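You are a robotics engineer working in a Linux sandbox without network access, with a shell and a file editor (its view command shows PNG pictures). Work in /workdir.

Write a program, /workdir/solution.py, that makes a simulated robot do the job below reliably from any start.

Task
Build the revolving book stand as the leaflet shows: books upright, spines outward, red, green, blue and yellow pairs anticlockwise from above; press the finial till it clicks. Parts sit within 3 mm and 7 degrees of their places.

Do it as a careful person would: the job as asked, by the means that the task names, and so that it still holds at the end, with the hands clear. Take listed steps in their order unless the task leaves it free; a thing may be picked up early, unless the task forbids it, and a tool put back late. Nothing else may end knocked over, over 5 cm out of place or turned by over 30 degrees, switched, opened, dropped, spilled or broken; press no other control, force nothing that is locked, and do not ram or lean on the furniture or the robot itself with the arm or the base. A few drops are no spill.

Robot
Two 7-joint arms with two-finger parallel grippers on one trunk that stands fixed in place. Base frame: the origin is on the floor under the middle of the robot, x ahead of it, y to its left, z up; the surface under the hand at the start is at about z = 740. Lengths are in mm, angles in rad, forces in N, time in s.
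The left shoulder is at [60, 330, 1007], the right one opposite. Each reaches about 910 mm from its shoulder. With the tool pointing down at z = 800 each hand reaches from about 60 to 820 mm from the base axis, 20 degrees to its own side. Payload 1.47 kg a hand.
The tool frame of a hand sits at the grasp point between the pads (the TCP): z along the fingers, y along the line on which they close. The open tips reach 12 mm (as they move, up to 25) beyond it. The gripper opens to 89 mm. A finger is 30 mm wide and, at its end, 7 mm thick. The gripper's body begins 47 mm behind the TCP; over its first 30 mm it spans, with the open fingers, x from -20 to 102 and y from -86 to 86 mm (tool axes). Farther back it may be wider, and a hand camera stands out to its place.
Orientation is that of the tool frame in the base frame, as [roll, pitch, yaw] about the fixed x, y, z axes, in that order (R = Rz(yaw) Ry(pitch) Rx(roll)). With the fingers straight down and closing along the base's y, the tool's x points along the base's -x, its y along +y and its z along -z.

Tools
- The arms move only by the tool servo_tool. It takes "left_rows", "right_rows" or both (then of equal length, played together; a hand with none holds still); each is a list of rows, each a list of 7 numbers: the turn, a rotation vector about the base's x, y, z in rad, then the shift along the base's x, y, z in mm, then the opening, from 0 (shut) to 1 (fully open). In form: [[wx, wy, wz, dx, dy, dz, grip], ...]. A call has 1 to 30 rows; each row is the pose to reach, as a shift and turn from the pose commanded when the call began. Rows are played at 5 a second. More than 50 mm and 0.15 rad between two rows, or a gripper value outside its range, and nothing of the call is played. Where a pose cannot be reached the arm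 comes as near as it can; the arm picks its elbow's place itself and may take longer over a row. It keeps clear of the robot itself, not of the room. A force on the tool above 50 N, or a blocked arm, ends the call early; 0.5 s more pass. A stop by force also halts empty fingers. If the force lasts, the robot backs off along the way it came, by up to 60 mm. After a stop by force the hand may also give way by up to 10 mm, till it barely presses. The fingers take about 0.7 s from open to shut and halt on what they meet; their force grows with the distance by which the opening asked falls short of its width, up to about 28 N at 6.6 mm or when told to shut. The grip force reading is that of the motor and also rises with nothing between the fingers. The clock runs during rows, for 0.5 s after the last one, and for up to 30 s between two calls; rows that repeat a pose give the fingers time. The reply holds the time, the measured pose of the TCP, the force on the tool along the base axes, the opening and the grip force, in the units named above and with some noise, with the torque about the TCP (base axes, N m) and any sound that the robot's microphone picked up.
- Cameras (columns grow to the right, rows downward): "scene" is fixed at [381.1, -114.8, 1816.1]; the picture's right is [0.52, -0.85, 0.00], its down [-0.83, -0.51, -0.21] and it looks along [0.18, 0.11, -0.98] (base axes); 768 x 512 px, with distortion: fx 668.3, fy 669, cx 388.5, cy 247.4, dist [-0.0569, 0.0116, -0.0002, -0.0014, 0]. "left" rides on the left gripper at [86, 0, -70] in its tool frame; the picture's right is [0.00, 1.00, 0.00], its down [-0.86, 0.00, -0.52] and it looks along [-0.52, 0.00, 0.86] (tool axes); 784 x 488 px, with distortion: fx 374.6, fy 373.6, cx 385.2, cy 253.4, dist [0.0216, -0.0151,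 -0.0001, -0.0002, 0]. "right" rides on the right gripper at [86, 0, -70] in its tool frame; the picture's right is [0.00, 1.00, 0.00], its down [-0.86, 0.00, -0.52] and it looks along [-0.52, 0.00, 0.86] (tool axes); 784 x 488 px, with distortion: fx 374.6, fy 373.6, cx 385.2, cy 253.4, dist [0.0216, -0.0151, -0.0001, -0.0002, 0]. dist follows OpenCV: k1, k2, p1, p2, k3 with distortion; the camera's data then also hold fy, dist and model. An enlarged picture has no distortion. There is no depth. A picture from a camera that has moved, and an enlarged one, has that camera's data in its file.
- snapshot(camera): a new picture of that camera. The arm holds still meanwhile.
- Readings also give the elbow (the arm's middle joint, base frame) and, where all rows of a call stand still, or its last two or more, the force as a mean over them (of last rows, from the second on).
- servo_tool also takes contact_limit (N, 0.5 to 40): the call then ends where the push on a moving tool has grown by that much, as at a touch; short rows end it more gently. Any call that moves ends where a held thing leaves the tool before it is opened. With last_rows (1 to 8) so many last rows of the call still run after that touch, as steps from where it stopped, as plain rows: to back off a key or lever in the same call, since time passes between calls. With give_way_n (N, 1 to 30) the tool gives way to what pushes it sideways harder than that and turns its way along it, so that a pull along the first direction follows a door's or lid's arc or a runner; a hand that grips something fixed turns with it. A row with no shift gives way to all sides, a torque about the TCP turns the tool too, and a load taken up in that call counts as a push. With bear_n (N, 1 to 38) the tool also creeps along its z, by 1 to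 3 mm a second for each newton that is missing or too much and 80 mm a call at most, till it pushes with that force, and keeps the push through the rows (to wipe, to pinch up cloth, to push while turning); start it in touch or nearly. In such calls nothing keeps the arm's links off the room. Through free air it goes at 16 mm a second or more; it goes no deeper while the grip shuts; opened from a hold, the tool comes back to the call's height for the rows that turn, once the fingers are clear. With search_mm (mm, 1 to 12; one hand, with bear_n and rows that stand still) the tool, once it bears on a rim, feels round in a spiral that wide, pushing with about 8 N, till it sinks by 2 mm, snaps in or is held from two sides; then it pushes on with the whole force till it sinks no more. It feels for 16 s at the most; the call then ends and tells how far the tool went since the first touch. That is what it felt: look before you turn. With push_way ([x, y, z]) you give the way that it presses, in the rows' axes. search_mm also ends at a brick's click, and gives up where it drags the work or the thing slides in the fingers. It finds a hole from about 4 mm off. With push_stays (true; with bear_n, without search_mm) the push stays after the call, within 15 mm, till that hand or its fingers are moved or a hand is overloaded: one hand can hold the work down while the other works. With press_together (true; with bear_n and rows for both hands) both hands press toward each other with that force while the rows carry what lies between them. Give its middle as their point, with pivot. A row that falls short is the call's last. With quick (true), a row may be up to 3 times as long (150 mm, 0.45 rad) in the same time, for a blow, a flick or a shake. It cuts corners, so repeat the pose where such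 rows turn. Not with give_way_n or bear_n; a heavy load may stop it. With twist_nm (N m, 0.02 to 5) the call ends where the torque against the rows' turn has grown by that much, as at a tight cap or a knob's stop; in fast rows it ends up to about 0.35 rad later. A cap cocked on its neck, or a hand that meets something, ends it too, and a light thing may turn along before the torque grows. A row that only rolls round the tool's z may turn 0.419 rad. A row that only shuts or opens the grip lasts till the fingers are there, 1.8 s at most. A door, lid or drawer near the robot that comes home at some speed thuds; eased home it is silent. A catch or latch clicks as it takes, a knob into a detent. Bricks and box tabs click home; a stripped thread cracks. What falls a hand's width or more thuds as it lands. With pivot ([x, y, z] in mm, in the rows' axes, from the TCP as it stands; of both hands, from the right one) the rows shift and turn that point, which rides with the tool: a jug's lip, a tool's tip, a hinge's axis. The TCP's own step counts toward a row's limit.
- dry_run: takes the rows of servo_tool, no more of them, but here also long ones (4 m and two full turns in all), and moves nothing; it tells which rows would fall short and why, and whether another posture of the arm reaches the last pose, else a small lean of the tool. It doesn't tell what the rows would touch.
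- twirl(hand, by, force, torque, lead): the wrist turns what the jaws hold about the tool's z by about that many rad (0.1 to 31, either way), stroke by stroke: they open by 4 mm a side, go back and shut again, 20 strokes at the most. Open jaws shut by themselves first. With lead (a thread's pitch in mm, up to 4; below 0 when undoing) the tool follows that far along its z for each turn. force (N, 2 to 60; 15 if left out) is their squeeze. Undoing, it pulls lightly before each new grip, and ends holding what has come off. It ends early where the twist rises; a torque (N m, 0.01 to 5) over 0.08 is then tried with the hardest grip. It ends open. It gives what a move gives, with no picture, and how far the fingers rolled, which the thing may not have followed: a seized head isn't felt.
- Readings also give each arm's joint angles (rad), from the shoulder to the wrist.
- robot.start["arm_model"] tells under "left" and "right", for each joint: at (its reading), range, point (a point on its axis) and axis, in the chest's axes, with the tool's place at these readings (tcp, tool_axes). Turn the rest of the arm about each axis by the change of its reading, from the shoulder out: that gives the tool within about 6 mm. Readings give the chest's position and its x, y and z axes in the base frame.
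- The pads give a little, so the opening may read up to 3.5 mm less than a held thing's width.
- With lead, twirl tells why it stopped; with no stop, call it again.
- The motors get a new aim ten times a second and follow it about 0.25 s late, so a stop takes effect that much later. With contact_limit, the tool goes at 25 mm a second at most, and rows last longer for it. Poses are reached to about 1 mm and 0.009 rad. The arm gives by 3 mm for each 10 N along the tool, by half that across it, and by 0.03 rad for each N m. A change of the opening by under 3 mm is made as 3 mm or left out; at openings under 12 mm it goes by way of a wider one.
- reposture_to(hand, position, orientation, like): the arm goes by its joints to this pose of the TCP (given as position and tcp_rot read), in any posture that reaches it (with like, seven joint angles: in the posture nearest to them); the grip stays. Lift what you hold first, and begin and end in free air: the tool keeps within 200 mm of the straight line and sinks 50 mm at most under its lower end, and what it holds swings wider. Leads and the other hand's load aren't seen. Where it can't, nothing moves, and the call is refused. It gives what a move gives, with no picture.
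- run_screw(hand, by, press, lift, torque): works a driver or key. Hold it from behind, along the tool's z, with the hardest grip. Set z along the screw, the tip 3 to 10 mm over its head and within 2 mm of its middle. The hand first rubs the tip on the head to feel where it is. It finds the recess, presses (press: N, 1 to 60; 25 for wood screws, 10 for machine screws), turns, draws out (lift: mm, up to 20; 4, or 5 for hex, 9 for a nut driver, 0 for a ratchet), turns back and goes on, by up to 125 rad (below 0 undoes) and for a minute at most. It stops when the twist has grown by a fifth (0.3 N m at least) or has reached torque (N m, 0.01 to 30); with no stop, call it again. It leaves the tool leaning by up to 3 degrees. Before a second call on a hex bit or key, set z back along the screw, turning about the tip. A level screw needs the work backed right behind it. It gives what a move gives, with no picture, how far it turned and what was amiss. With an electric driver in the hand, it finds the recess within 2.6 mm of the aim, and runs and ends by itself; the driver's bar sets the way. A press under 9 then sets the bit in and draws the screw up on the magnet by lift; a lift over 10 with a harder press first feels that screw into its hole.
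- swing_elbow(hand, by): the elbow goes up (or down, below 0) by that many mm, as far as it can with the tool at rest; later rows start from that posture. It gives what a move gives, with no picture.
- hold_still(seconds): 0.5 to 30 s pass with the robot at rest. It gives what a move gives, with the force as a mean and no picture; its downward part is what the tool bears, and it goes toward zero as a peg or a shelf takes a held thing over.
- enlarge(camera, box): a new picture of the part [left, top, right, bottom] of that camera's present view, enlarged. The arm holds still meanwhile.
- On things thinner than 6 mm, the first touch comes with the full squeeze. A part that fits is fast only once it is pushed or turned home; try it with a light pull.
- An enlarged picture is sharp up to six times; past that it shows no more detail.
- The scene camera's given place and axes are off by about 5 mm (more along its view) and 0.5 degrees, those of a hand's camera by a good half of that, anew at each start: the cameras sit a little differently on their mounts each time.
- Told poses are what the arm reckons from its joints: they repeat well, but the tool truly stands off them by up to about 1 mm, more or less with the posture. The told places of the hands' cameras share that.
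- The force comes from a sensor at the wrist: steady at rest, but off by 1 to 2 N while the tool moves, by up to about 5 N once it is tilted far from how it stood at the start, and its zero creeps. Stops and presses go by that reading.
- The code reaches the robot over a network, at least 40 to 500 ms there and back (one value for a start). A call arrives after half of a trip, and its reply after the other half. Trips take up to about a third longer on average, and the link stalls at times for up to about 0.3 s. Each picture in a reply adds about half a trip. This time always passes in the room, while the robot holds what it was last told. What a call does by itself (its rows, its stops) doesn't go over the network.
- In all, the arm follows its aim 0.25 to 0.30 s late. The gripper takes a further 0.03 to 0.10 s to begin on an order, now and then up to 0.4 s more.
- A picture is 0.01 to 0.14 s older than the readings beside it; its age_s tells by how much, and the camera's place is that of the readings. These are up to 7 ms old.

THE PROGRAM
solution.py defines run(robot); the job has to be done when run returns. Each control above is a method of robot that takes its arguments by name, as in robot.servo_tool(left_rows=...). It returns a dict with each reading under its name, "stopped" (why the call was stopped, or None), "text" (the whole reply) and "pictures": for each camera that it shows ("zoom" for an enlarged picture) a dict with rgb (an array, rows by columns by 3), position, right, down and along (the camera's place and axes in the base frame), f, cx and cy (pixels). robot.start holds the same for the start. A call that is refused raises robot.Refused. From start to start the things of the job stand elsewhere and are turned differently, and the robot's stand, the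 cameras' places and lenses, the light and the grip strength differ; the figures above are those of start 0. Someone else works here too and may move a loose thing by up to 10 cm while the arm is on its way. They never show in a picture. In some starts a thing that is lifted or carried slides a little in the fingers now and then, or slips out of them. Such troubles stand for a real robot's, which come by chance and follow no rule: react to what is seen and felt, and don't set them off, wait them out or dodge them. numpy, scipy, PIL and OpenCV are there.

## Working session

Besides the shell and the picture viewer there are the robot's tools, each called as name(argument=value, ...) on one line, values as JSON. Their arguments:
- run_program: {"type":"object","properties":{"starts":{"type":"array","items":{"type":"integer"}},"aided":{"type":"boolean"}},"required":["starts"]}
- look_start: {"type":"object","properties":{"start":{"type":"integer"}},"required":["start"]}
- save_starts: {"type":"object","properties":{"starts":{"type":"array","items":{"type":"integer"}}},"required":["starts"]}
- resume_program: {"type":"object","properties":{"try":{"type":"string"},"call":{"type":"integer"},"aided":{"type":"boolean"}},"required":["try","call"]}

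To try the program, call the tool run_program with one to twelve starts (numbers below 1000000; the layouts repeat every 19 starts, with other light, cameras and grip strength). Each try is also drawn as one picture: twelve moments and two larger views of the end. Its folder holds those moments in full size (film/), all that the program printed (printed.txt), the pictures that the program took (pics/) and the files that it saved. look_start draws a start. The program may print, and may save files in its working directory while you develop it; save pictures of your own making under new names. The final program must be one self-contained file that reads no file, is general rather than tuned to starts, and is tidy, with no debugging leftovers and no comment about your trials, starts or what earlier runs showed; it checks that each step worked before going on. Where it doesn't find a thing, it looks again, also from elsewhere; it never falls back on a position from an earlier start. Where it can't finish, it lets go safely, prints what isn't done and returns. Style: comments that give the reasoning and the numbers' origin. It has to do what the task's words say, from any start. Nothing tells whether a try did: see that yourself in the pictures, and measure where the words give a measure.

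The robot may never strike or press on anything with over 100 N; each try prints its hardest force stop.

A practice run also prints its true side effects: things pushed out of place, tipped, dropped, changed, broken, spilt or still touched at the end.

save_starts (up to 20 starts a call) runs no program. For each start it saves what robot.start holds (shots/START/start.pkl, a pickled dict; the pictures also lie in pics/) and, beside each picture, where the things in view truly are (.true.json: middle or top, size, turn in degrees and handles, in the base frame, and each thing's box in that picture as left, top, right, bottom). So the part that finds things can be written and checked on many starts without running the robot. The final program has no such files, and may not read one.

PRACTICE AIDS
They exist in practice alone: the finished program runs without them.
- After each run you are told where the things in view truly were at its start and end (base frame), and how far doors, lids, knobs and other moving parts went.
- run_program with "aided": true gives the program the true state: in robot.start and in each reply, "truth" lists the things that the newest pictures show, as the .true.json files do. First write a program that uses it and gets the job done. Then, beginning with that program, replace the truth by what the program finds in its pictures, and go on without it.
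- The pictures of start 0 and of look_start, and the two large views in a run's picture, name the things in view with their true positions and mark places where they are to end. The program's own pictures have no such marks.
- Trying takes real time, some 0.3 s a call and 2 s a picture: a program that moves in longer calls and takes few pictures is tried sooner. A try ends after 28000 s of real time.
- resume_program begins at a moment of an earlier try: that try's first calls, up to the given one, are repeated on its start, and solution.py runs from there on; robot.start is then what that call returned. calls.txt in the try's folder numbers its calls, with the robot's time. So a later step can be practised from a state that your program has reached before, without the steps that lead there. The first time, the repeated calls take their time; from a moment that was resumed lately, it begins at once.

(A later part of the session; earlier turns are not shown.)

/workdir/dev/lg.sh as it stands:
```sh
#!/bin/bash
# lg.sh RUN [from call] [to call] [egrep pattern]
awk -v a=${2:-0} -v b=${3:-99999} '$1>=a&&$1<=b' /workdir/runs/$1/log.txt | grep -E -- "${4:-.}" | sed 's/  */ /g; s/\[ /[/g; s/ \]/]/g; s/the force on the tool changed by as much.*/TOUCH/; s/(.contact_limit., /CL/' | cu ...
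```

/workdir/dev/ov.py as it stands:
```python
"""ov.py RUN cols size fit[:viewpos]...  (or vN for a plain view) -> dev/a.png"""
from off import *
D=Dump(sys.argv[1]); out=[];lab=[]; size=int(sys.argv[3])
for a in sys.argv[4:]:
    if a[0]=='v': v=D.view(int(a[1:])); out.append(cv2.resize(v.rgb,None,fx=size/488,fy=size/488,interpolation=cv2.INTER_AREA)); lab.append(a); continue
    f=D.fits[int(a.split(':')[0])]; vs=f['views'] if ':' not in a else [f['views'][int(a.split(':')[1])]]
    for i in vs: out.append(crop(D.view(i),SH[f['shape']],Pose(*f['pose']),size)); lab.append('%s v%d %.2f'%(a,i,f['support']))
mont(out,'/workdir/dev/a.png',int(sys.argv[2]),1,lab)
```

```bash
cd /workdir && W=130 dev/lg.sh 047_start170 0 1100 'STEP|PRINT' | grep -v "checking.*book" | head -50
```

```text
0 0 STEP looking the kit over
56 119 STEP the foot
80 172 STEP the bearing ring
105 205 STEP the lower deck
110 214 PRINT the lower deck, attempt 1: the finial is not where it was seen
148 279 STEP setting up the right camera
176 324 STEP partition 1
207 376 STEP partition 2
238 415 STEP partition 3
265 452 STEP partition 4
292 487 STEP post 1
320 525 STEP post 2
349 561 STEP post 3
363 584 PRINT post 3, attempt 1: the post slipped out of the fingers
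398 647 STEP post 4
425 683 STEP red book 1
461 734 STEP red book 2
497 787 STEP green book 1
534 842 STEP green book 2
572 897 STEP blue book 1
610 957 STEP blue book 2
646 1012 STEP yellow book 1
685 1070 STEP yellow book 2
722 1128 STEP checking the posts
748 1174 STEP checking partition 1
752 1184 STEP checking partition 2
755 1189 STEP checking partition 3
763 1202 STEP checking partition 4
765 1206 STEP the top deck
858 1337 PRINT the top deck, attempt 1: the top deck does not go down the spindle
973 1511 PRINT the top deck, attempt 2: the top deck does not go down the spindle
1083 1676 PRINT the top deck, attempt 3: the top deck does not go down the spindle
```

```bash
cd /workdir && W=130 dev/lg.sh 047_start163 0 1100 'STEP|PRINT' | head -40
```

```text
0 0 STEP looking the kit over
56 106 STEP the foot
56 106 STEP the bearing ring
81 146 STEP the lower deck
107 183 STEP setting up the right camera
134 225 STEP partition 1
150 258 PRINT partition 1, attempt 1: the partition slipped out of the fingers
214 338 STEP partition 2
241 370 STEP partition 3
270 405 STEP partition 4
323 484 PRINT partition 4, attempt 1: the partition slipped out of the fingers
373 569 PRINT partition 4, attempt 2: the partition is not where it was seen
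453 689 STEP post 1
481 724 STEP post 2
496 745 PRINT post 2, attempt 1: the post slipped out of the fingers
562 873 STEP post 3
592 909 STEP post 4
592 909 PRINT post 4, attempt 1: no post is in sight
630 1022 PRINT post 4, attempt 2: no post is in sight
670 1142 PRINT post 4, attempt 3: no post is in sight
713 1263 PRINT post 4, attempt 4: the post is not where it was seen
750 1379 PRINT post 4, attempt 5: no post is in sight
788 1495 PRINT post 4, attempt 6: no post is in sight
832 1620 PRINT post 4, attempt 7: no post is in sight
872 1740 PRINT post 4, attempt 8: no post is in sight
910 1859 PRINT post 4, attempt 9: no post is in sight
948 1984 PRINT post 4, attempt 10: no post is in sight
987 2112 PRINT post 4, attempt 11: no post is in sight
1024 2232 PRINT post 4, attempt 12: no post is in sight
1024 2232 PRINT Not done: post 4, red book 1, red book 2, green book 1, green book 2, blue book 1, blue book 2, yellow book 1, yel
```

```bash
cd /workdir && W=170 dev/lg.sh 047_start170 748 792 | awk '!/fit#.*partition.*s=0\.[0-4]/' | head -80
```

```text
748 1174 fit#714 lower deck [207] s=0.90 [508.25 -82.7 765.53] yaw -37.60 lean [-0.14 -0.1] step [0. -0.24 0.05] [0.5 -0.03 0.09]
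748 1174 fit#715 book [207] s=0.94 [468.22 -61.36 780.46] yaw 142.35 lean [-0.28 0.08] step [0.19 -0.01 -0.01] [0.05 0.22 0.23]
748 1174 SEE_BOOK [-0.08 -0.22 -0.01] yaw -0.05 lean [0.22 -0.05]
748 1174 STEP checking partition 1
749 1179 . r ser 19 [-133.8 -535.2 112.2] -> [299.9, -570.6, 1060.2] F [0.2, 0.1, -0.7] o 11.60 j357 [-0.5 -0.26 -0.53] 
750 1183 . l ser 18 [234.7 -690.4 -114.] -> [534.7, -120.8, 946.4] F [0.5, -0.5, -0.4] o 26.00 j357 [0.49 -0.33 0.27] 
751 1184 . l swi 1 [0 0 0] -> [534.8, -120.6, 946.2] F [0.6, -0.5, -0.5] o 26.00 j357 [0.34 -0.23 0.21] 
752 1184 fit#716 lower deck [208] s=0.92 [508.6 -81.7 765.34] yaw -37.63 lean [0.01 -0.18] step [-0.2 1.02 -0.19] [-0.03 0.17 -0.03]
752 1184 fit#717 partition [208] s=0.94 [535.68 -119.55 771.03] yaw 142.10 lean [-0.49 0.32] step [-0. -0.14 -0.2] [0.09 0.7 -0.27]
752 1184 STEP checking partition 2
753 1188 . l ser 13 [11.5 65.1 -0.] -> [546.6, -55.7, 946.4] F [0.7, -0.2, -0.9] o 26.00 j357 [0.6 -0.35 -1.36] 
754 1189 . l swi 1 [0 0 0] -> [546.5, -55.8, 945.8] F [0.9, -0.7, -0.8] o 26.00 j357 [0.41 -0.24 -1.42] 
755 1189 fit#720 lower deck [209] s=0.73 [508.78 -81.99 766.] yaw -37.77 lean [-0.15 0.02] step [0.11 -0.07 0.66] [-0.06 -0.25 -0.14]
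755 1189 fit#721 partition [209] s=0.96 [547.43 -56.34 771.94] yaw -128.15 lean [-1.55 -0.14] step [0.8 0.57 -0.16] [1. 0.99 -0.37]
755 1189 fit#722 partition [209] s=0.56 [545.83 -55.08 772.07] yaw -127.37 lean [2.55 -2.19] step [0.1 -0.76 -0.05] [0.52 0.09 0.39]
755 1189 fit#723 partition [209] s=0.59 [548.39 -56.6 772.23] yaw -127.64 lean [-3.78 2.7] step [-0.26 1.58 -0.01] [0.5 0.11 0.14]
755 1189 STEP checking partition 3
756 1193 . l ser 13 [-64.2 11.1 -0.1] -> [481.9, -44.4, 945.3] F [0.4, -0.2, -0.6] o 26.00 j357 [0.22 -0.08 0.12] 
757 1193 fit#724 lower deck [210] s=0.70 [508.7 -82.22 766.15] yaw -38.05 lean [0.09 0.1] step [0.19 -0.05 0.15] [-0.21 0.14 -0.28]
757 1193 fit#725 partition [210] s=0.79 [482.39 -44.56 771.95] yaw 142.30 lean [0.92 -0.82] step [-1.01 0.24 -0.19] [-0.21 -1.22 0.35]
757 1193 fit#726 partition [210] s=0.97 [482.56 -44.15 772.18] yaw 142.30 lean [-2.7 -3.5] step [0.02 0.38 0.04] [-0.54 -0.03 0.35]
758 1197 . l ser 14 [0.9 0.6 -67.2] CL4) -> [482.6, -44.2, 878.3] F [0.6, -0.2, -0.5] o 26.00 j357 [0.21 -0.1 0.13] 
759 1198 . l ser 1 [0. 0. 0.] -> [482.6, -44.3, 878.6] F [0.5, -0.3, -0.5] o 6.00 j357 [0.21 -0.1 0.13] 
760 1200 . l ser 1 [0. 0. 0.] -> [482.6, -44.3, 878.5] F [0.5, -0.1, -0.5] o 26.00 j357 [0.21 -0.1 0.13] 
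761 1201 . l ser 3 [0. 0. 67.3] -> [482.6, -44.1, 946.1] F [0.5, -0.4, -0.9] o 26.00 j357 [0.22 -0.08 0.12] 
762 1202 . l ser 2 [-0.4 -0.5 0.] -> [482.6, -44.0, 945.6] F [0.7, -0.4, -1.0] o 26.00 j357 [0.22 -0.08 0.12] 
763 1202 fit#728 lower deck [211] s=0.79 [508.83 -82.22 766.78] yaw -37.38 lean [0. 0.04] step [0.08 -0. 0.63] [0.09 -0.03 0.66]
763 1202 fit#729 partition [211] s=0.89 [481.82 -45.06 772.73] yaw 142.51 lean [0.54 0.41] step [-0.14 -0.1 -0.03] [0.61 -0.2 -0.11]
763 1202 fit#730 partition [211] s=0.52 [482.36 -44.47 772.56] yaw 142.58 lean [-1.1 -3.58] step [-1.07 -0.45 -0.23] [0.46 -1.32 -0.04]
763 1202 fit#731 partition [211] s=0.59 [481.41 -45.42 772.82] yaw 142.53 lean [2.54 3.39] step [0.14 0.45 0.01] [0.19 0.01 -0.09]
763 1202 STEP checking partition 4
764 1206 . l ser 13 [-11.1 -64.7 0.] -> [471.6, -108.6, 946.1] F [0.7, -0.5, -0.6] o 26.00 j357 [0.47 -0.24 -1.26] 
765 1206 fit#732 lower deck [212] s=0.81 [508.44 -82.38 766.12] yaw -37.45 lean [-0.3 0.02] step [-0.4 -0.54 -0.66] [0.21 -0.23 -0.07]
765 1206 fit#733 partition [212] s=0.94 [470.95 -108.9 772.02] yaw 52.37 lean [-0.21 -0.32] step [-0. -0.11 0.09] [0.28 -0.21 -0.18]
765 1206 STEP the top deck
766 1210 . l ser 12 [37. 26.5 34.] -> [508.5, -82.3, 980.3] F [0.7, -0.2, -1.0] o 88.80 j357 [0.22 -0.11 0.06] 
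767 1210 fit#736 lower deck [213] s=0.86 [508.39 -82.29 766.01] yaw -37.63 lean [-0.11 -0.25] step [0.17 -0.04 -0.11] [0.09 0.32 -0.18]
768 1213 . l ser 10 [-105.4 371.1 -34.] -> [402.3, 288.3, 945.7] F [0.5, -0.3, -1.0] o 50.00 j357 [-0.1 -0.05 0.16] 
769 1213 fit#737 top deck [214] s=0.99 [402.34 243.16 747.79] yaw -0.18 lean [-0.13 0.] step [-0.59 -0.6 0.05] [-0.07 -0.02 -0.04]
770 1215 . l ser 3 [-0.6 -45.5 0.] -> [402.5, 243.1, 945.9] F [0.7, -0.5, -1.0] o 50.00 j357 [-0.03 -0.01 0.25] 
771 1216 . l ser 4 [-0. 0. -131.2] -> [401.9, 243.0, 815.1] F [0.4, -0.5, -1.0] o 50.00 j357 [-0.03 -0. 0.25] 
772 1216 fit#738 top deck [215] s=0.93 [402.31 243.14 747.67] yaw -0.19 lean [-0.09 0.07] step [-0.02 -0. -0.11] [-0.07 0.03 -0.01]
772 1216 PICK top deck [402.52 243.15 748.] yaw -0.19 lean [-0. 0.] up [0. -0. 1.] bottom 748.00 grasp [402.52 243.15 781.76] yaw 179.81 lean [0. -0.] w 36.00 room 15.00 
773 1218 . l ser 2 [0.2 0. -12.] -> [401.9, 242.9, 802.3] F [0.7, -0.3, -0.7] o 50.00 j357 [-0.03 -0. 0.24] 
774 1220 . l ser 5 [0.1 0.1 -21.] CL5) -> [402.8, 243.0, 781.1] F [0.3, -0.1, -0.8] o 50.00 j357 [-0.03 0. 0.24] 
775 1221 . l ser 1 [0. 0. 0.] -> [402.4, 243.1, 782.1] F [-0.4, -0.6, -0.3] o 36.00 j357 [-0.03 0. 0.24] 
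776 1221 fit#739 top deck [216] s=0.93 [401.96 243.27 747.66] yaw -0.22 lean [-0.07 0.06] step [-0.48 0.04 -0.35] [0. -0.04 0.07]
777 1223 . l ser 2 [0. 0. 4.] -> [402.2, 243.2, 785.1] F [1.0, -0.6, -2.1] o 36.00 j357 [-0.02 0. 0.24] 
778 1224 . l ser 2 [0. 0. 7.9] -> [402.1, 243.2, 793.4] F [0.9, -0.5, -2.0] o 36.00 j357 [-0.02 0. 0.24] 
779 1225 . l ser 3 [0. 0. 15.8] -> [402.9, 243.1, 809.4] F [0.5, -0.2, -2.5] o 36.00 j357 [-0.02 -0. 0.24] 
780 1227 . l ser 5 [0. 0. 146.3] -> [402.2, 243.2, 955.8] F [0.6, -0.2, -2.4] o 36.00 j357 [-0.01 -0.01 0.25] 
781 1230 . l ser 9 [106.2 -325.7 -0.2] -> [508.6, -83.0, 954.9] F [0.6, 0.1, -2.5] o 36.00 j357 [0.25 -0.12 0.16] 
782 1231 . l ser 2 [0. 0. -6.9] -> [508.9, -82.9, 948.5] F [0.3, -0.2, -2.0] o 36.00 j357 [0.25 -0.12 0.16] 
783 1231 fit#740 top deck [217] s=0.90 [508.73 -82.7 913.94] yaw -37.43 lean [0.12 0.06] step [0.1 0. 0.09] [0. 0.07 0.]
783 1231 fit#741 top deck [217] s=0.90 [508.73 -82.7 913.97] yaw -37.43 lean [0.14 0.05] step [0.11 0. 0.11] [0. 0.09 0.]
783 1231 fit#742 top deck [217] s=0.45 [507.99 -82.17 898.86] yaw -37.43 lean [0.16 0.03] step [-0.81 0. -0.92] [0. 0.84 0.]
783 1231 fit#743 top deck [217] s=0.37 [508.75 -82.73 905.39] yaw -37.43 lean [-0.44 0.49] step [-0.07 -0. -0.42] [-0. -0.22 0.]
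783 1231 fit#744 top deck [217] s=0.88 [508.7 -82.67 913.82] yaw -37.43 lean [0.13 0.06] step [0.06 0. 1.11] [0. 0.14 0.]
783 1231 fit#745 top deck [217] s=0.92 [508.73 -82.7 913.94] yaw -37.38 lean [0.16 0.12] step [-0. 0.02 -0.] [-0.07 0. 0.05]
783 1231 SEE_LOAD top deck n 86 moved [0.08 -0. -0.09] [-0.07 -0.07 -0.05]
784 1233 . l ser 2 [-0.1 0.1 -15.6] -> [508.8, -81.6, 933.1] F [0.2, -0.2, -2.3] o 36.00 j357 [0.24 -0.13 0.16] 
785 1234 . l ser 1 [-0.1 -0.4 0.] -> [508.6, -83.4, 932.6] F [0.7, -0.5, -2.4] o 36.00 j357 [0.24 -0.13 0.16] 
786 1234 . l ser 1 [0. 0.5 0.] -> [508.8, -81.9, 933.3] F [0.6, -0.4, -2.0] o 36.00 j357 [0.24 -0.13 0.16] 
787 1236 . l ser 1 [-0.1 -0.3 0.] -> [508.7, -83.3, 932.7] F [0.6, -0.2, -2.0] o 36.00 j357 [0.24 -0.13 0.16] 
788 1236 . l ser 1 [-0. 0.4 0.] -> [508.8, -81.7, 933.5] F [0.7, -0.1, -2.3] o 36.00 j357 [0.24 -0.13 0.16] 
788 1236 SETTLE [-0.37 0.7 0.64] yaw 0.27 lean [0.14 0.16]
789 1238 . l ser 7 [0. 0. -9.] CL5) -> [508.8, -82.0, 924.3] F [0.4, -0.5, -2.5] o 36.00 j357 [0.24 -0.13 0.16] 
790 1240 . l ser 5 [0. 0. -24.9] CL10) -> [508.9, -82.7, 900.4] F [0.1, -0.5, 0.7] o 36.00 j357 [0.24 -0.13 0.17] 
791 1242 . l ser 7 [0. 0. -9.] CL5) -> [508.8, -82.7, 900.0] F [0.5, -0.2, 0.4] o 36.00 j357 [0.24 -0.14 0.17] {'stopped': "stopped in row 4 (left hand): TOUCH
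791 1242 LOWER top deck None [508.52 -82.5 865.64] 861.00
792 1242 fit#746 top deck [218] s=0.57 [508.91 -82.64 865.18] yaw -37.37 lean [0.2 0.04] step [0.46 0. -0.29] [-0. 0.06 -0.]
792 1242 fit#747 top deck [218] s=0.76 [507.52 -81.57 864.85] yaw -37.37 lean [2.69 -1.86] step [-0.39 0. -0.66] [-0. 3.21 -0.]
792 1242 fit#748 top deck [218] s=0.48 [506.69 -80.98 846.93] yaw -37.37 lean [-0.69 0.72] step [-2.64 -0. -1.37] [-0. -0.41 -0.]
792 1242 fit#749 top deck [218] s=0.40 [507.09 -81.27 851.17] yaw -37.37 lean [-0.64 0.68] step [-2.11 0. -0.05] [-0. -0.46 -0.]
792 1242 fit#750 top deck [218] s=0.63 [508.07 -82. 863.13] yaw -37.37 lean [0.02 0.17] step [-0.66 0. 0.28] [0. -0.06 -0.]
792 1242 fit#751 top deck [218] s=0.74 [507.6 -81.47 864.85] yaw -37.43 lean [2.55 -2.05] step [-0. 0.06 0.] [0.23 -0. -0.05]
792 1242 SEE_LOAD top deck n 86 moved [-1.3 -0.13 0.62] [0.22 -3.21 0.06]
```

```bash
cd /workdir && export OMP_NUM_THREADS=1 OPENBLAS_NUM_THREADS=1 && python3 dev/ov.py 047_start170 2 560 v210 v211 v212 v213 v217 v218
```

```text
(no output)
```

View /workdir/dev/a.png

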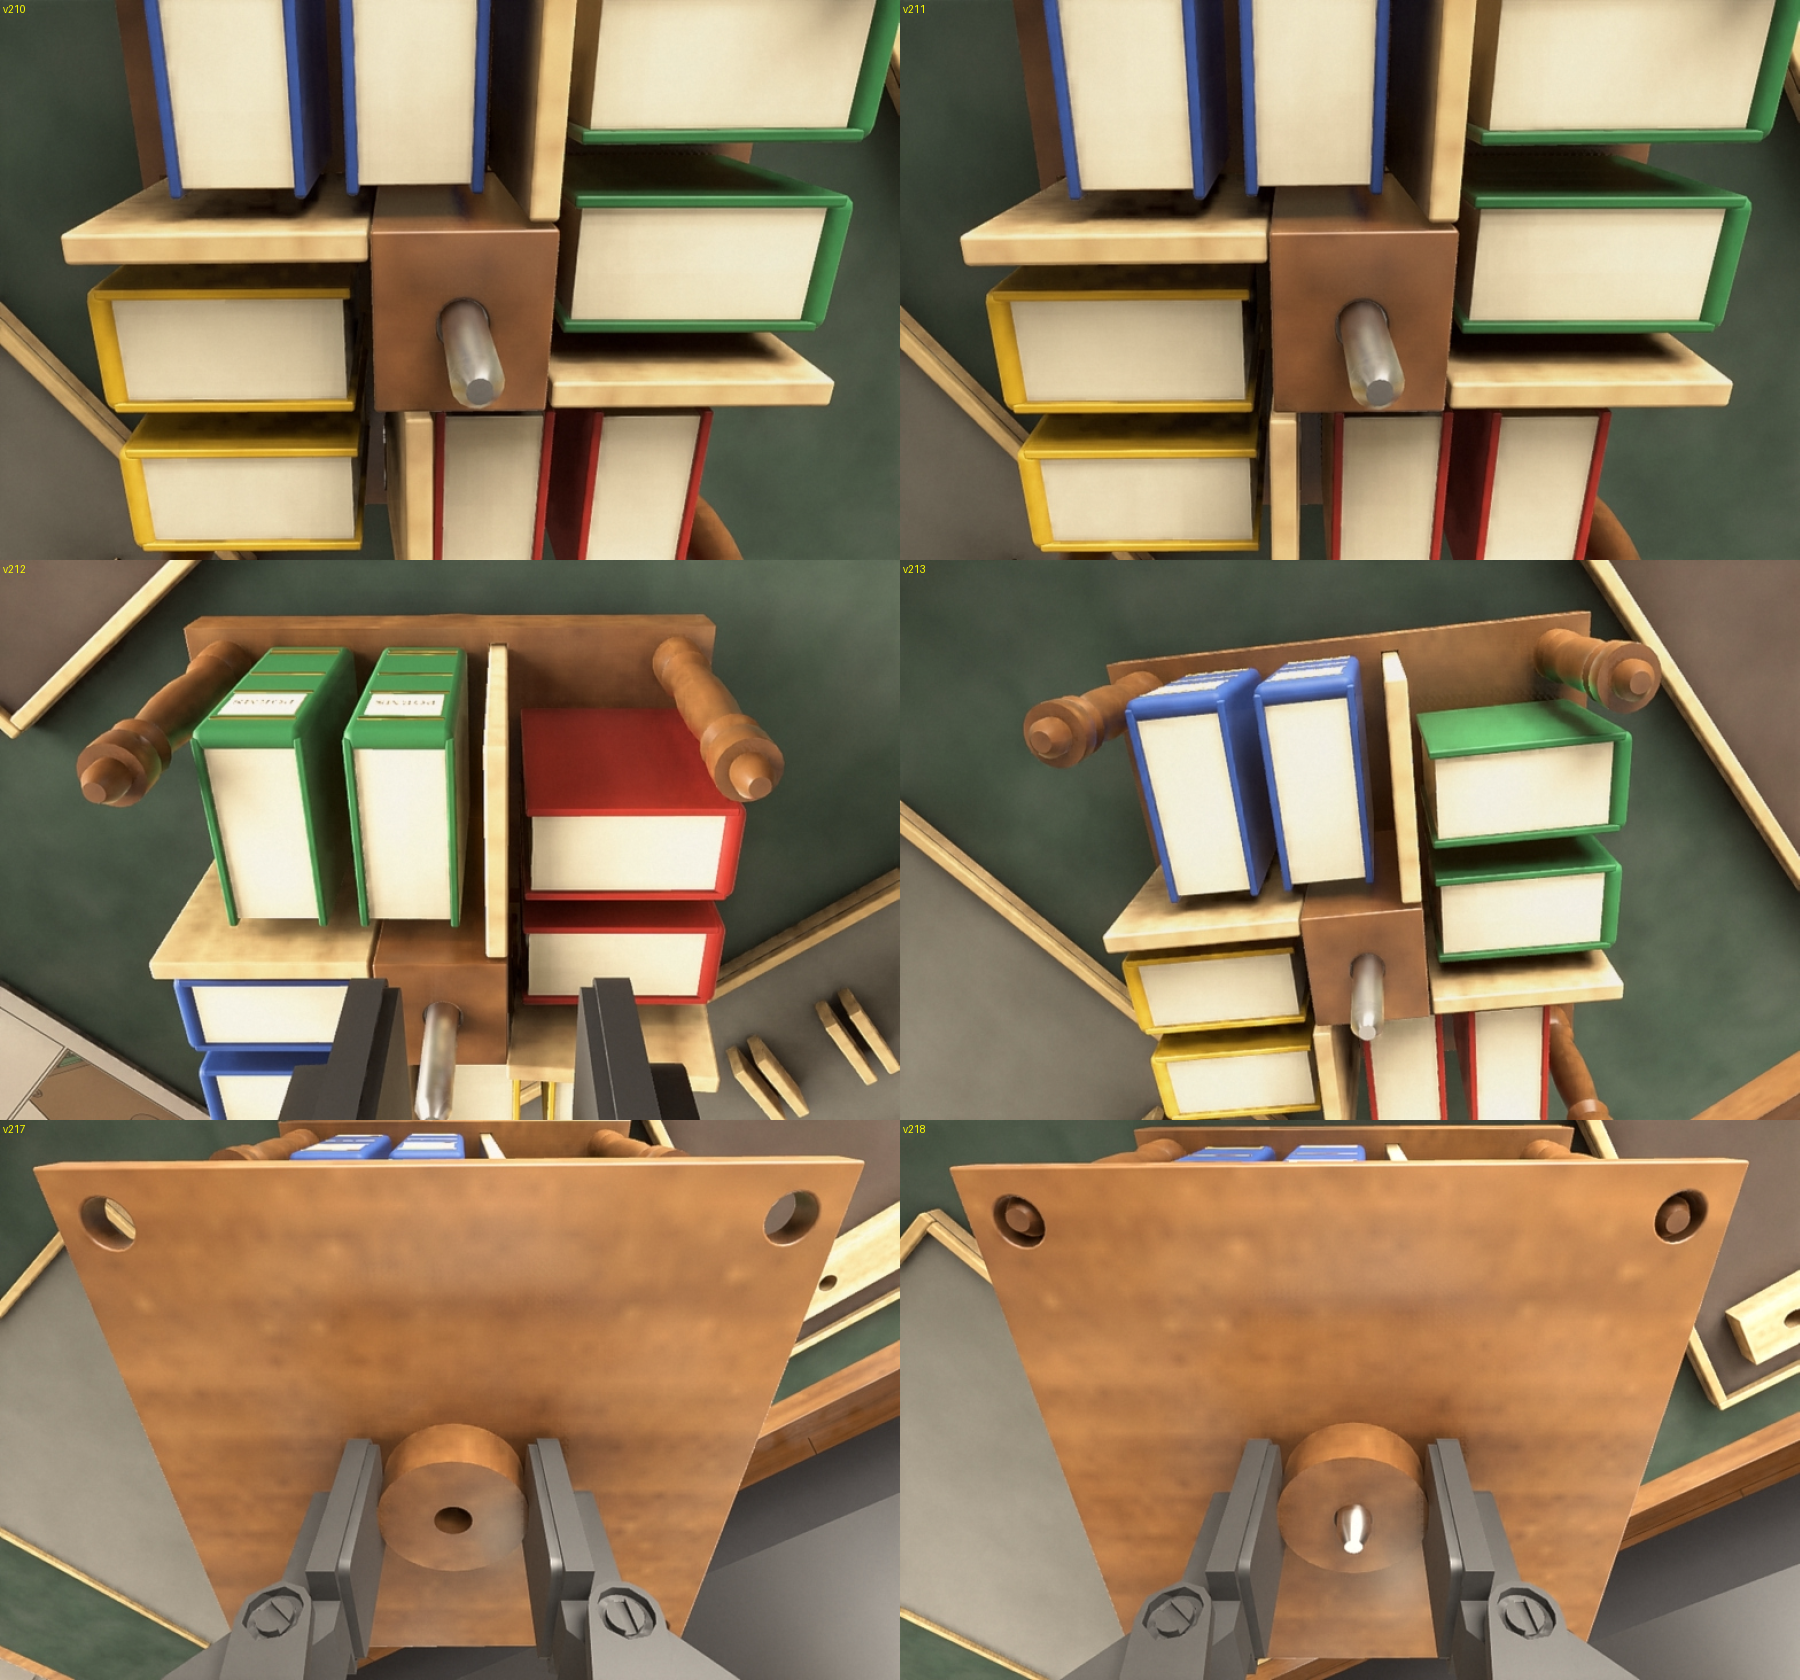

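```bash
cd /workdir && export OMP_NUM_THREADS=1 OPENBLAS_NUM_THREADS=1 && W=170 dev/lg.sh 047_start170 255 265 | awk '!/fit#/ || /s=0\.[89]/' | tail -16; W=170 dev/lg.sh 047_start170 360 364 | grep -v "fit#"; W=110 dev/lg.sh 047_start170 265 748 'fit#.*lower deck' | awk '{print $1,$6,$(NF-8),$(NF-7),$(NF-6),$(NF-5),$(NF-4)}' | head -0; W=130 dev/lg.sh 047_start170 265 500 'fit#.*lower deck' | sed 's/lean.*//; s/fit#[0-9]* lower deck//'
```

```text
255 441 SEE_LOAD partition n 24 moved [0.31 0.65 9.73] [-0.15 0.34 -0.21]
256 441 fit#306 lower deck [65] s=0.96 [508.63 -83.1 766.02] yaw -0.21 lean [-0.09 -0.16] step [0.22 -0.66 0.16] [0.15 -0.08 -0.01]
257 443 . l ser 5 [-4.5 0.2 -75.1] -> [459.5, -68.0, 895.2] F [0.1, 0.3, -1.1] o 4.80 j357 [-0.07 0.03 -2.38] 
258 443 SEE_LOAD partition n 24 moved [0.01 0.01 0.11] [0.02 -0.02 -0.12]
259 443 fit#313 lower deck [67] s=0.99 [508.63 -82.92 765.82] yaw -0.24 lean [-0.01 0.02] step [0.07 0.32 -0.2] [-0.18 0.08 -0.03]
260 445 . l ser 2 [4.6 -0.9 -15.1] -> [463.9, -68.9, 879.4] F [0.0, 0.4, -1.1] o 4.80 j357 [-0.07 0.03 -2.39] 
260 445 SETTLE [0.19 -0.29 -0.44] yaw -0.15 lean [-0.16 0.01]
261 447 . l ser 5 [0. 0. -6.6] CL4) -> [464.2, -69.4, 873.2] F [0.0, 0.0, -0.9] o 4.80 j357 [-0.07 0.03 -2.39] 
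262 449 . l ser 6 [0. 0. -8.4] CL4) -> [464.5, -69.2, 867.2] F [-0.2, 0.6, 2.0] o 4.80 j357 [-0.06 0.03 -2.39] 
262 449 LOWER partition None [464.9 -69.24 770.17] 771.81
263 450 . l ser 1 [0. 0. 0.] -> [464.3, -69.3, 864.8] F [0.2, 0.0, -0.6] o 16.80 j357 [-0.06 0.03 -2.39] 
264 452 . l ser 3 [0. 0. 81.4] -> [464.2, -68.9, 946.2] F [0.1, 0.3, -1.0] o 16.80 j357 [-0.05 0.02 -2.38] 
265 452 STEP partition 4
360 576 . r ser 2 [0. 0. 8.] -> [381.0, -408.7, 857.1] F [0.0, 0.1, -0.7] o 13.20 j357 [-0.1 -0.05 -0.2] 
361 578 . r ser 3 [0. 0. 16.1] -> [380.5, -408.5, 873.2] F [0.0, 0.1, -0.6] o 13.20 j357 [-0.1 -0.05 -0.2] 
362 579 . r ser 3 [0. 0. 84.] -> [380.9, -408.5, 957.1] F [-0.1, 0.3, -0.6] o 13.20 j357 [-0.09 -0.05 -0.19] 
363 584 . r ser 20 [37.1 193.2 9.9] -> [418.2, -215.2, 967.3] F [-0.3, 0.1, -0.7] o 0.00 j357 [-0.18 -0.09 -2.32] {'stopped': 'stopped in row 20 (right hand): the held th
363 584 PRINT post 3, attempt 1: the post slipped out of the fingers
364 585 . r ser 4 [-26.8 29.7 -7.3] -> [391.2, -185.5, 959.9] F [-0.1, -0.2, -0.6] o 88.80 j357 [-0.08 -0.04 -1.86] 
282 473  [73] s=0.07 [508.36 -83.21 765.7] yaw 0.37 
282 473  [73] s=0.90 [508.24 -82.98 765.73] yaw -40.38 
282 473  [73] s=0.90 [508.24 -82.98 765.73] yaw -40.38 
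282 473  [73] s=0.90 [508.24 -82.98 765.73] yaw -40.38 
282 473  [73] s=0.10 [511.99 -87.92 765.72] yaw -15.84 
282 473  [73] s=0.10 [507.46 -81.98 765.79] yaw 1.91 
282 473  [73] s=0.07 [508.35 -83.35 765.78] yaw 0.40 
282 473  [73] s=0.06 [507.2 -79.21 765.9] yaw 9.68 
282 473  [73] s=0.06 [507.24 -80.22 765.88] yaw 17.35 
282 473  [73] s=0.90 [508.25 -82.98 765.73] yaw 49.62 
282 473  [73] s=0.90 [508.24 -82.98 765.73] yaw 49.62 
282 473  [73] s=0.90 [508.24 -82.98 765.73] yaw 49.62 
285 478  [75] s=0.96 [508.2 -83.08 765.7] yaw -40.35 
311 514  [81] s=0.96 [507.52 -82.43 765.34] yaw -40.02 
314 517  [83] s=0.95 [507.63 -82.47 764.98] yaw -39.98 
337 548  [89] s=0.92 [507.66 -82.73 765.32] yaw -39.97 
340 550  [91] s=0.90 [507.25 -82.67 765.53] yaw -39.98 
371 596  [96, 97, 98, 99] s=0.93 [507.93 -82.92 765.81] yaw -40.10 
389 636  [104] s=0.93 [507.72 -83.04 765.77] yaw -40.10 
392 638  [106] s=0.90 [507.54 -83.04 765.62] yaw -40.10 
416 672  [112] s=0.98 [508.57 -82.33 765.16] yaw -40.10 
419 675  [114] s=0.98 [508.4 -82.31 765.16] yaw -40.14 
443 707  [120] s=0.89 [508.15 -82.14 765.53] yaw -39.54 
447 713  [122] s=0.95 [508.27 -82.43 765.66] yaw -39.45 
455 723  [124] s=0.82 [508.22 -82.1 765.63] yaw -39.62 
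461 734  [125] s=0.90 [508.61 -82.1 765.63] yaw -39.45 
478 756  [130] s=0.82 [508.52 -82.31 765.44] yaw -39.64 
482 762  [132] s=0.89 [508.66 -82.14 765.48] yaw -39.59 
491 776  [134] s=0.88 [508.81 -82.32 765.61] yaw -39.54 
497 787  [135] s=0.94 [508.71 -82.52 765.91] yaw -39.32 
```

```bash
cd /workdir && export OMP_NUM_THREADS=1 OPENBLAS_NUM_THREADS=1 && W=170 dev/lg.sh 047_start170 263 282 | awk '!/fit#/ || /s=0\.[5-9]/' | head -30; python3 dev/ov.py 047_start170 2 500 v67 v68 v73 v81 v98 v124
```

```text
263 450 . l ser 1 [0. 0. 0.] -> [464.3, -69.3, 864.8] F [0.2, 0.0, -0.6] o 16.80 j357 [-0.06 0.03 -2.39] 
264 452 . l ser 3 [0. 0. 81.4] -> [464.2, -68.9, 946.2] F [0.1, 0.3, -1.0] o 16.80 j357 [-0.05 0.02 -2.38] 
265 452 fit#314 partition [68] s=0.73 [464.28 -69.62 771.85] yaw 179.53 lean [0.19 0.11] step [0.25 0.31 0.05] [0.09 -0.2 -0.23]
265 452 STEP partition 4
266 455 . l ser 13 [-27.3 164.5 -0.2] -> [436.6, 95.2, 946.2] F [-0.2, 0.3, -0.6] o 16.80 j357 [-0.19 -0.01 -1.] 
267 455 fit#315 partition [69] s=0.81 [481.48 94.68 747.2] yaw 89.96 lean [-0.02 0.3] step [-0.41 0.11 -0.7] [-0.07 0.26 0.05]
268 457 . l ser 3 [44.8 -0.4 -0.] -> [481.3, 95.1, 945.9] F [0.2, 0.3, -0.6] o 16.80 j357 [-0.21 0.02 -1.07] 
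269 458 . l ser 3 [0.1 0. -64.8] -> [481.8, 95.1, 881.5] F [0.4, 0.4, -0.3] o 16.80 j357 [-0.3 0.06 -1.11] 
270 458 fit#316 partition [70] s=0.97 [481.34 94.92 747.31] yaw 89.81 lean [-0.05 0.24] step [0.2 0.17 0.11] [-0.04 -0.06 -0.16]
270 458 PICK partition [481.29 94.78 747.9] yaw 89.81 lean [-0. 0.] up [-0. -0. 1.] bottom 748.00 grasp [481.29 94.78 835.51] yaw 89.81 lean [0. -0.] w 5.00 room 15.00 co
271 460 . l ser 2 [-0.3 -0.2 -12.] -> [481.7, 94.8, 869.4] F [-0.1, 0.3, -0.8] o 16.80 j357 [-0.3 0.07 -1.11] 
272 462 . l ser 7 [-0. -0. -33.7] CL5) -> [481.2, 94.4, 835.6] F [0.1, 0.3, -0.8] o 16.80 j357 [-0.28 0.09 -1.13] 
273 463 . l ser 1 [0. 0. 0.] -> [481.2, 94.4, 835.5] F [0.1, 0.5, -0.6] o 4.80 j357 [-0.28 0.09 -1.13] 
274 463 fit#317 partition [71] s=0.77 [481.39 94.99 747.79] yaw 90.01 lean [-0.07 0.18] step [0.21 -0.01 -0.06] [-0.01 0.1 0.1]
275 464 . l ser 2 [-0. 0. 4.] -> [481.1, 94.5, 839.3] F [0.3, 0.5, -0.7] o 4.80 j357 [-0.28 0.09 -1.13] 
276 466 . l ser 2 [-0. 0. 8.] -> [481.3, 94.4, 847.7] F [0.1, 0.5, -0.9] o 4.80 j357 [-0.28 0.08 -1.12] 
277 467 . l ser 3 [-0. 0. 16.] -> [481.2, 94.3, 863.5] F [0.4, 0.4, -1.1] o 4.80 j357 [-0.28 0.07 -1.11] 
278 468 . l ser 3 [0. 0. 87.2] -> [481.3, 95.0, 951.1] F [0.2, 0.5, -1.2] o 4.80 j357 [-0.28 0.02 -1.08] 
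279 472 . l ser 12 [59.1 -250.1 19.8] -> [540.0, -155.7, 970.2] F [0.1, -0.2, -1.0] o 4.80 j357 [-0.21 0.16 -0.83] 
280 473 . l ser 3 [-45.4 28. 0.] -> [494.5, -126.7, 970.3] F [0.3, 0.0, -0.9] o 4.80 j357 [-0.28 0.16 -0.85] 
281 473 fit#320 partition [72] s=0.72 [494.31 -129.11 870.8] yaw 89.56 lean [0.11 2.36] step [0.14 0. 0.13] [0. 1.28 -0.]
281 473 fit#321 partition [72] s=0.72 [494.31 -129.14 870.89] yaw 89.56 lean [0.11 2.34] step [0.1 0. -1.18] [0. 1.38 -0.]
281 473 fit#322 partition [72] s=0.72 [494.31 -129.07 870.7] yaw 89.56 lean [0.11 2.38] step [0.15 -0. 2.56] [-0. 1.1 -0.]
281 473 fit#323 partition [72] s=0.83 [494.5 -129.11 870.8] yaw 89.94 lean [-0.15 2.36] step [0. 0.17 -0.] [-0.26 0. 0.37]
281 473 SEE_LOAD partition n 18 moved [2.67 -0.2 11.84] [0.25 2.29 -0.37]
282 473 fit#325 lower deck [73] s=0.90 [508.24 -82.98 765.73] yaw -40.38 lean [-0.03 0.09] step [-0.31 -0.27 -0.09] [-0.04 -0.06 -0.03]
282 473 fit#326 lower deck [73] s=0.90 [508.24 -82.98 765.73] yaw -40.38 lean [-0.03 0.09] step [-0.34 -0.22 -0.09] [-0.04 -0.05 -8.05]
282 473 fit#327 lower deck [73] s=0.90 [508.24 -82.98 765.73] yaw -40.38 lean [-0.03 0.08] step [-0.37 -0.17 -0.08] [-0.04 -0.05 -16.07]
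282 473 fit#333 lower deck [73] s=0.90 [508.25 -82.98 765.73] yaw 49.62 lean [-0.03 0.08] step [-0.37 0.15 -0.09] [-0.06 0.02 25.79]
282 473 fit#334 lower deck [73] s=0.90 [508.24 -82.98 765.73] yaw 49.62 lean [-0.03 0.08] step [-0.35 0.21 -0.09] [-0.06 0.03 17.77]
```

View /workdir/dev/a.png

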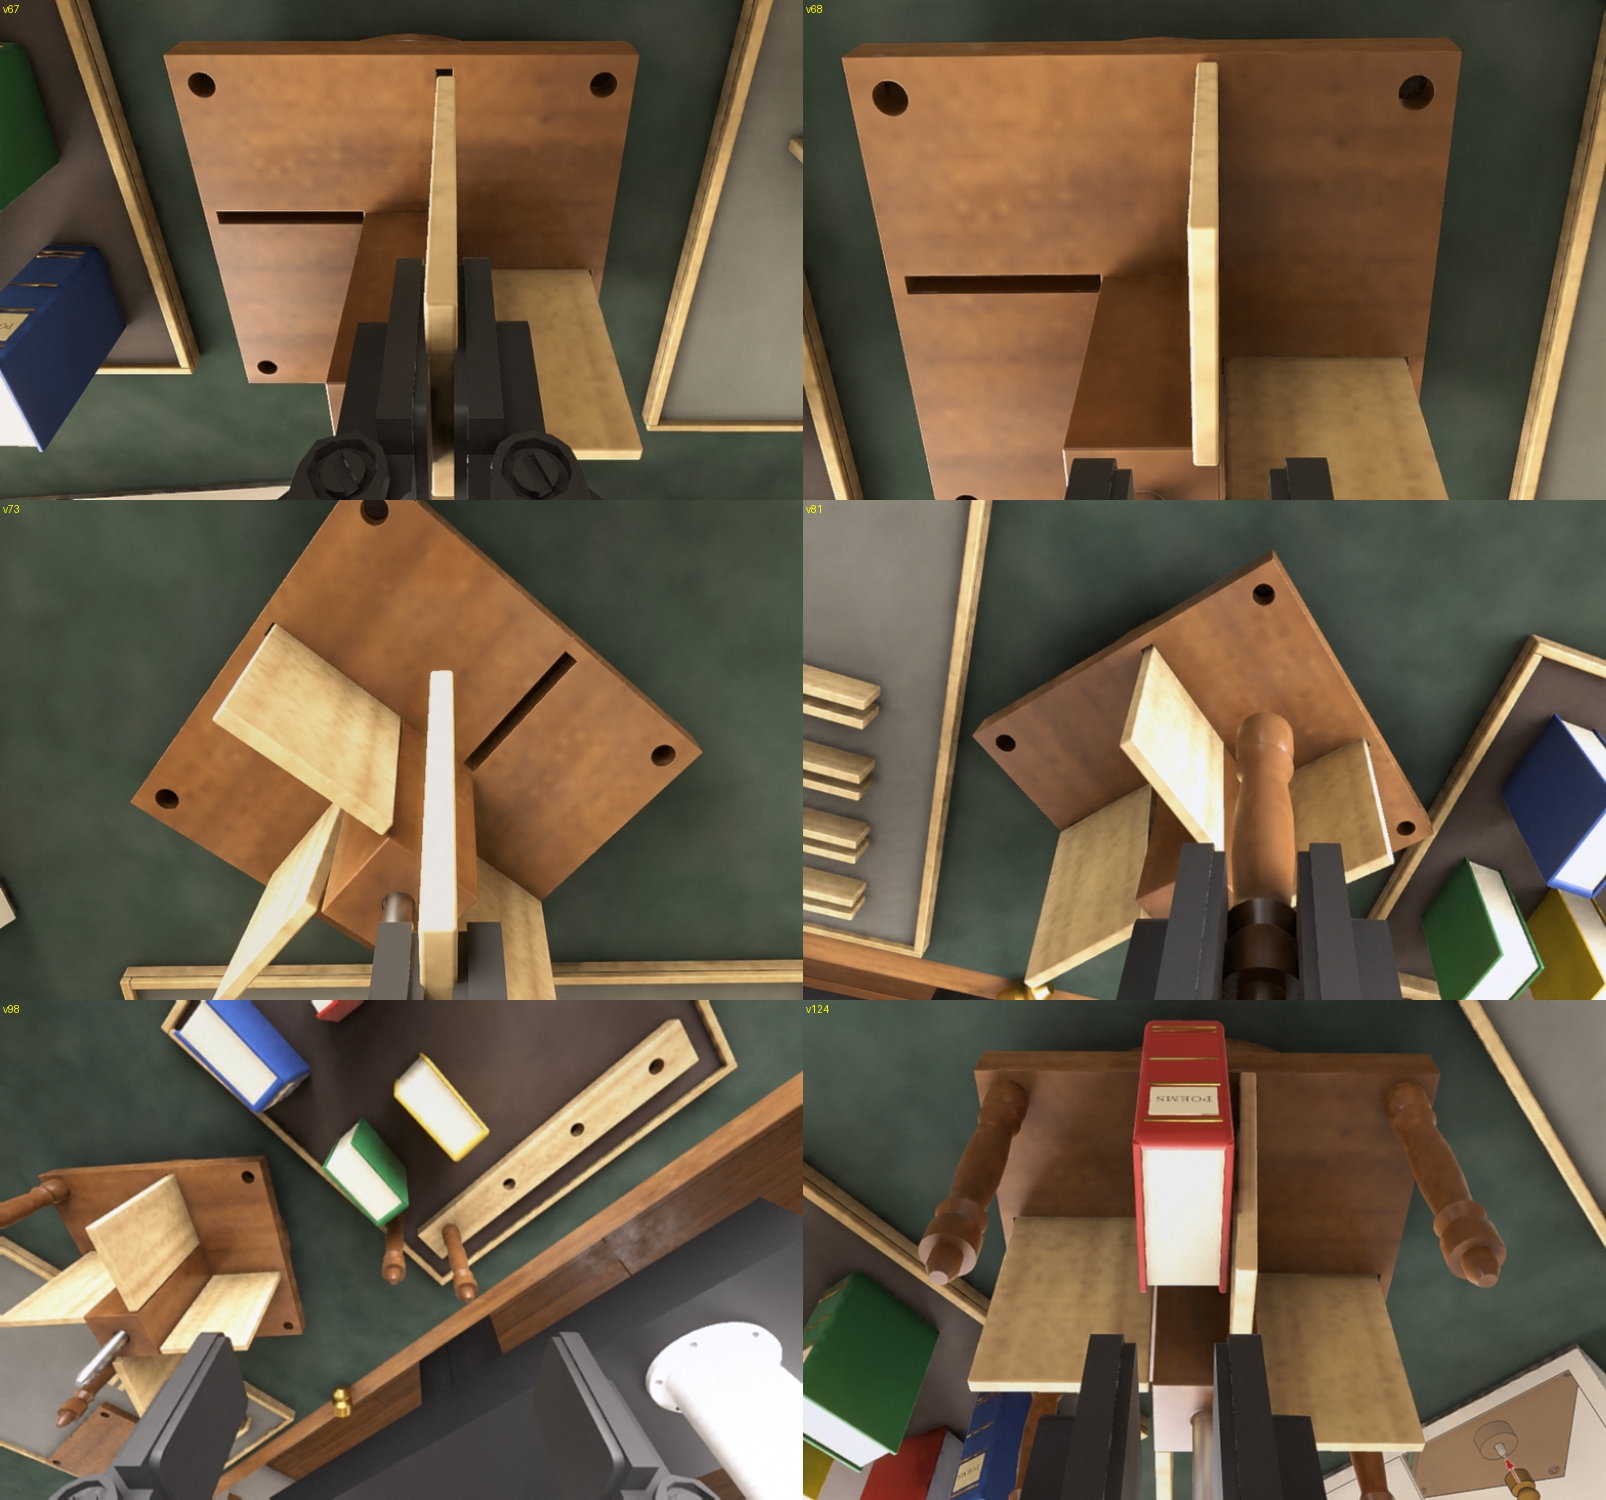

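```bash
cd /workdir && export OMP_NUM_THREADS=1 OPENBLAS_NUM_THREADS=1 && cat dev/off.py; W=170 dev/lg.sh 047_start170 245 258 'partition' | head -30;  W=170 dev/lg.sh 047_start170 176 292 'SEE_LOAD|LOWER'
```

```text
import sys,pickle,glob,time; sys.path.insert(0,'/workdir/dev')
from sol import *; from mont import mont
np.set_printoptions(precision=2,suppress=True,linewidth=170)
CAM=Pose([86,0,-70],np.array([[0,1,0],[-np.cos(.5431),0,-np.sin(.5431)],[-np.sin(.5431),0,np.cos(.5431)]]).T)
class FH:
    def __init__(s): s.mount=Pose(); s.balance=np.ones(3); s.opening=0; s.pose=Pose(); s.thing=None
def mkview(pic,h=None,opening=0):
    h=h or FH(); h.opening=opening; v=View(pic,h); v.tool=v.told@CAM.inverse(); return v
def overlay(v,items,k=1,crop=None):
    img=cv2.resize(v.rgb,None,fx=k,fy=k,interpolation=cv2.INTER_CUBIC); U=[]
    for shape,pose in items:
        X=pose(shape.outline(pose.inverse()(v.camera.p))[:,:3]); X=X[v.sees(X)]
        for u in v.project(X):
            U.append(u); cv2.circle(img,tuple(np.round(((u+.5)*k-.5)*16).astype(int).tolist()),12,(255,0,255),-1,cv2.LINE_AA,4)
    if crop and U:
        c=((np.min(U,0)+np.max(U,0))/2*k).astype(int); x,y=np.clip(c-crop//2,0,np.array(img.shape[1::-1])-crop); img=img[y:y+crop,x:x+crop]
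    return img
def score(samples,pose,views,sig=0.2):
    """mean edge strength near samples (callable eye->samples)"""
    tot=[]
    for v in views:
        class S: outline=staticmethod(samples)
        e=Edges(S,pose,v,np.zeros(6),np.zeros(3),())
        w=np.hypot(.6,sig*v.K[0,0]/norm(pose.p-v.camera.p))
        if len(e.points): tot.append((e.strengths/(1+(e.offsets/w)**2)).max(1))
    return np.concatenate(tot).mean()
import sol
SH={s.name:s for s in vars(sol).values() if isinstance(s,Shape)}
class Dump:
    def __init__(s,run):
        s.dir=glob.glob('/workdir/runs/'+(run if 'start' in run else run+'_*'))[0]
        d=pickle.load(open(s.dir+'/dump.pkl','rb')); s.views,s.fits=d['views'],d['fits']; s.h={}; s.d=d
        for k in d['mount']: s.h[k]=FH(); s.h[k].mount=Pose(*d['mount'][k]); s.h[k].balance=d['balance'][k]; s.h[k].side=k
    def view(s,i):
        e=s.views[i]; h=s.h[e['side']]; h.pose=Pose(*e['tool']); h.opening=e['opening']; h.thing=e.get('load') and Thing(SH[e['load'][0]],Pose(*e['load'][1:]))
        return View(dict(e['pic'],rgb=cv2.imdecode(e['jpg'],1)),h)
    def args(s,k):
        f=s.fits[k]
        return dict(shape=SH[f['shape']],guess=Pose(*f['guess']),views=[s.view(i) for i in f['views']],spread=f['spread'],about=f['about'],screens=[Thing(SH[n],Pose(p,R)) for n,p,R in f['screens']])
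def crop(v,shape,pose,size):
    X=pose(shape.outline(pose.inverse()(v.camera.p))[:,:3]); X=X[v.sees(X)]; U=v.project(X)
    if not len(U): return cv2.resize(v.rgb,(size,size))
    c=(U.min(0)+U.max(0))/2; k=size/((U.max(0)-U.min(0)).max()*1.15+10)
    img=cv2.warpAffine(v.rgb,np.array([[k,0,size/2-k*c[0]],[0,k,size/2-k*c[1]]]),(size,size),flags=cv2.INTER_CUBIC)
    for u in (U-c)*k+size/2: cv2.circle(img,tuple(np.round(u*16).astype(int).tolist()),12,(255,0,255),-1,cv2.LINE_AA,4)
    return img
def load_ck(path):
    import types,io
    m=types.ModuleType('_ck'); sys.modules['_ck']=m
    for c in (Job,Hand,View,Pose,Thing,Grasp,Table): setattr(m,c.__name__,c)
    def vset(s,d):
        s.__dict__.update(d); s.rgb=cv2.imdecode(d['rgb'],1); s.smooth=cv2.GaussianBlur(s.rgb.astype(np.float32),(0,0),0.9); s.masks={}
    View.__setstate__=vset
    S={s.name:s for s in (FOOT,RING,LOWER_DECK,TOP_DECK,PARTITION,POST,FINIAL,BOOK,LEAFLET,*TRAYS)}
    class U(pickle.Unpickler):
        def persistent_load(s,i): return None if i=='robot' else S[i]
    return U(open(path,'rb')).load()[0]
247 425 fit#299 partition [63] s=0.73 [354.66 91.4 748.71] yaw 89.27 lean [0.21 2.22] step [-0.31 0.43 0.] [-0.07 0.07 -0.23]
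255 441 fit#300 partition [64] s=0.32 [464.07 -69.07 882.94] yaw 179.83 lean [0.14 -0.08] step [0.01 0. 0.04] [0. 0.01 0.]
255 441 fit#301 partition [64] s=0.68 [459.7 -69.05 883.69] yaw 179.83 lean [2.06 -0.09] step [2.07 -0. 0.76] [0. -1.91 0.]
255 441 fit#302 partition [64] s=0.52 [463.94 -69.08 871.93] yaw 179.83 lean [2.09 -0.08] step [-2.05 0. 5.82] [0. -0.52 0.]
255 441 fit#303 partition [64] s=0.48 [463.99 -69.07 881.95] yaw 179.83 lean [0.55 -0.09] step [-0.41 -0. 0.17] [-0. -0.3 -0.]
255 441 fit#304 partition [64] s=0.52 [463.74 -69.07 873.17] yaw 179.83 lean [0.49 -0.08] step [-0.09 0. -0.79] [0. 0.42 0.]
255 441 fit#305 partition [64] s=0.75 [463.74 -68.41 873.17] yaw -179.96 lean [0.49 -0.24] step [0. -0.43 -0.] [-0.16 0. 0.22]
255 441 SEE_LOAD partition n 24 moved [0.31 0.65 9.73] [-0.15 0.34 -0.21]
258 443 fit#307 partition [66] s=0.44 [459.98 -67.8 798.01] yaw -179.95 lean [0.22 -0.05] step [0.03 0. -0.11] [0. 0.02 0.]
258 443 fit#308 partition [66] s=0.76 [459.63 -67.8 796.09] yaw -179.95 lean [5.79 -0.04] step [-7.29 -0. -2.32] [-0. -5.55 -0.]
258 443 fit#309 partition [66] s=0.32 [459.59 -67.81 792.94] yaw -179.96 lean [0.5 -0.05] step [0.03 -0. -0.47] [-0. 0.2 -0.]
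258 443 fit#310 partition [66] s=0.40 [460.26 -67.8 797.25] yaw -179.95 lean [0.22 -0.05] step [-0.24 0. 0.24] [0. 0.13 0.]
258 443 fit#311 partition [66] s=0.32 [458.23 -67.84 784.01] yaw -179.96 lean [1.26 -0.05] step [0.33 0. -0.3] [0. 0.33 0.]
258 443 fit#312 partition [66] s=0.75 [459.98 -67.79 798.01] yaw -179.83 lean [0.22 -0.03] step [0. -0.04 -0.] [0.02 0. 0.12]
258 443 SEE_LOAD partition n 24 moved [0.01 0.01 0.11] [0.02 -0.02 -0.12]
194 362 SEE_LOAD partition n 20 moved [0.16 0.26 0.04] [-0.18 0.09 0.12]
197 365 SEE_LOAD partition n 20 moved [-0.04 -0.08 0.02] [0.02 -0.05 0.01]
204 373 LOWER partition None [552.59 -96.47 770.88] 771.72
224 401 SEE_LOAD partition n 20 moved [0.07 0.23 -0.09] [-0.03 0.12 -0.26]
227 403 SEE_LOAD partition n 20 moved [-0.06 0.1 0.] [-0. -0.1 -0.07]
235 412 LOWER partition None [522.61 -39.36 770.83] 771.87
255 441 SEE_LOAD partition n 24 moved [0.31 0.65 9.73] [-0.15 0.34 -0.21]
258 443 SEE_LOAD partition n 24 moved [0.01 0.01 0.11] [0.02 -0.02 -0.12]
262 449 LOWER partition None [464.9 -69.24 770.17] 771.81
281 473 SEE_LOAD partition n 18 moved [2.67 -0.2 11.84] [0.25 2.29 -0.37]
284 478 SEE_LOAD partition n 18 moved [-0.06 -0.64 0.04] [-0.09 0.02 0.53]
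289 485 LOWER partition None [470.23 -108.21 770.84] 771.78
```

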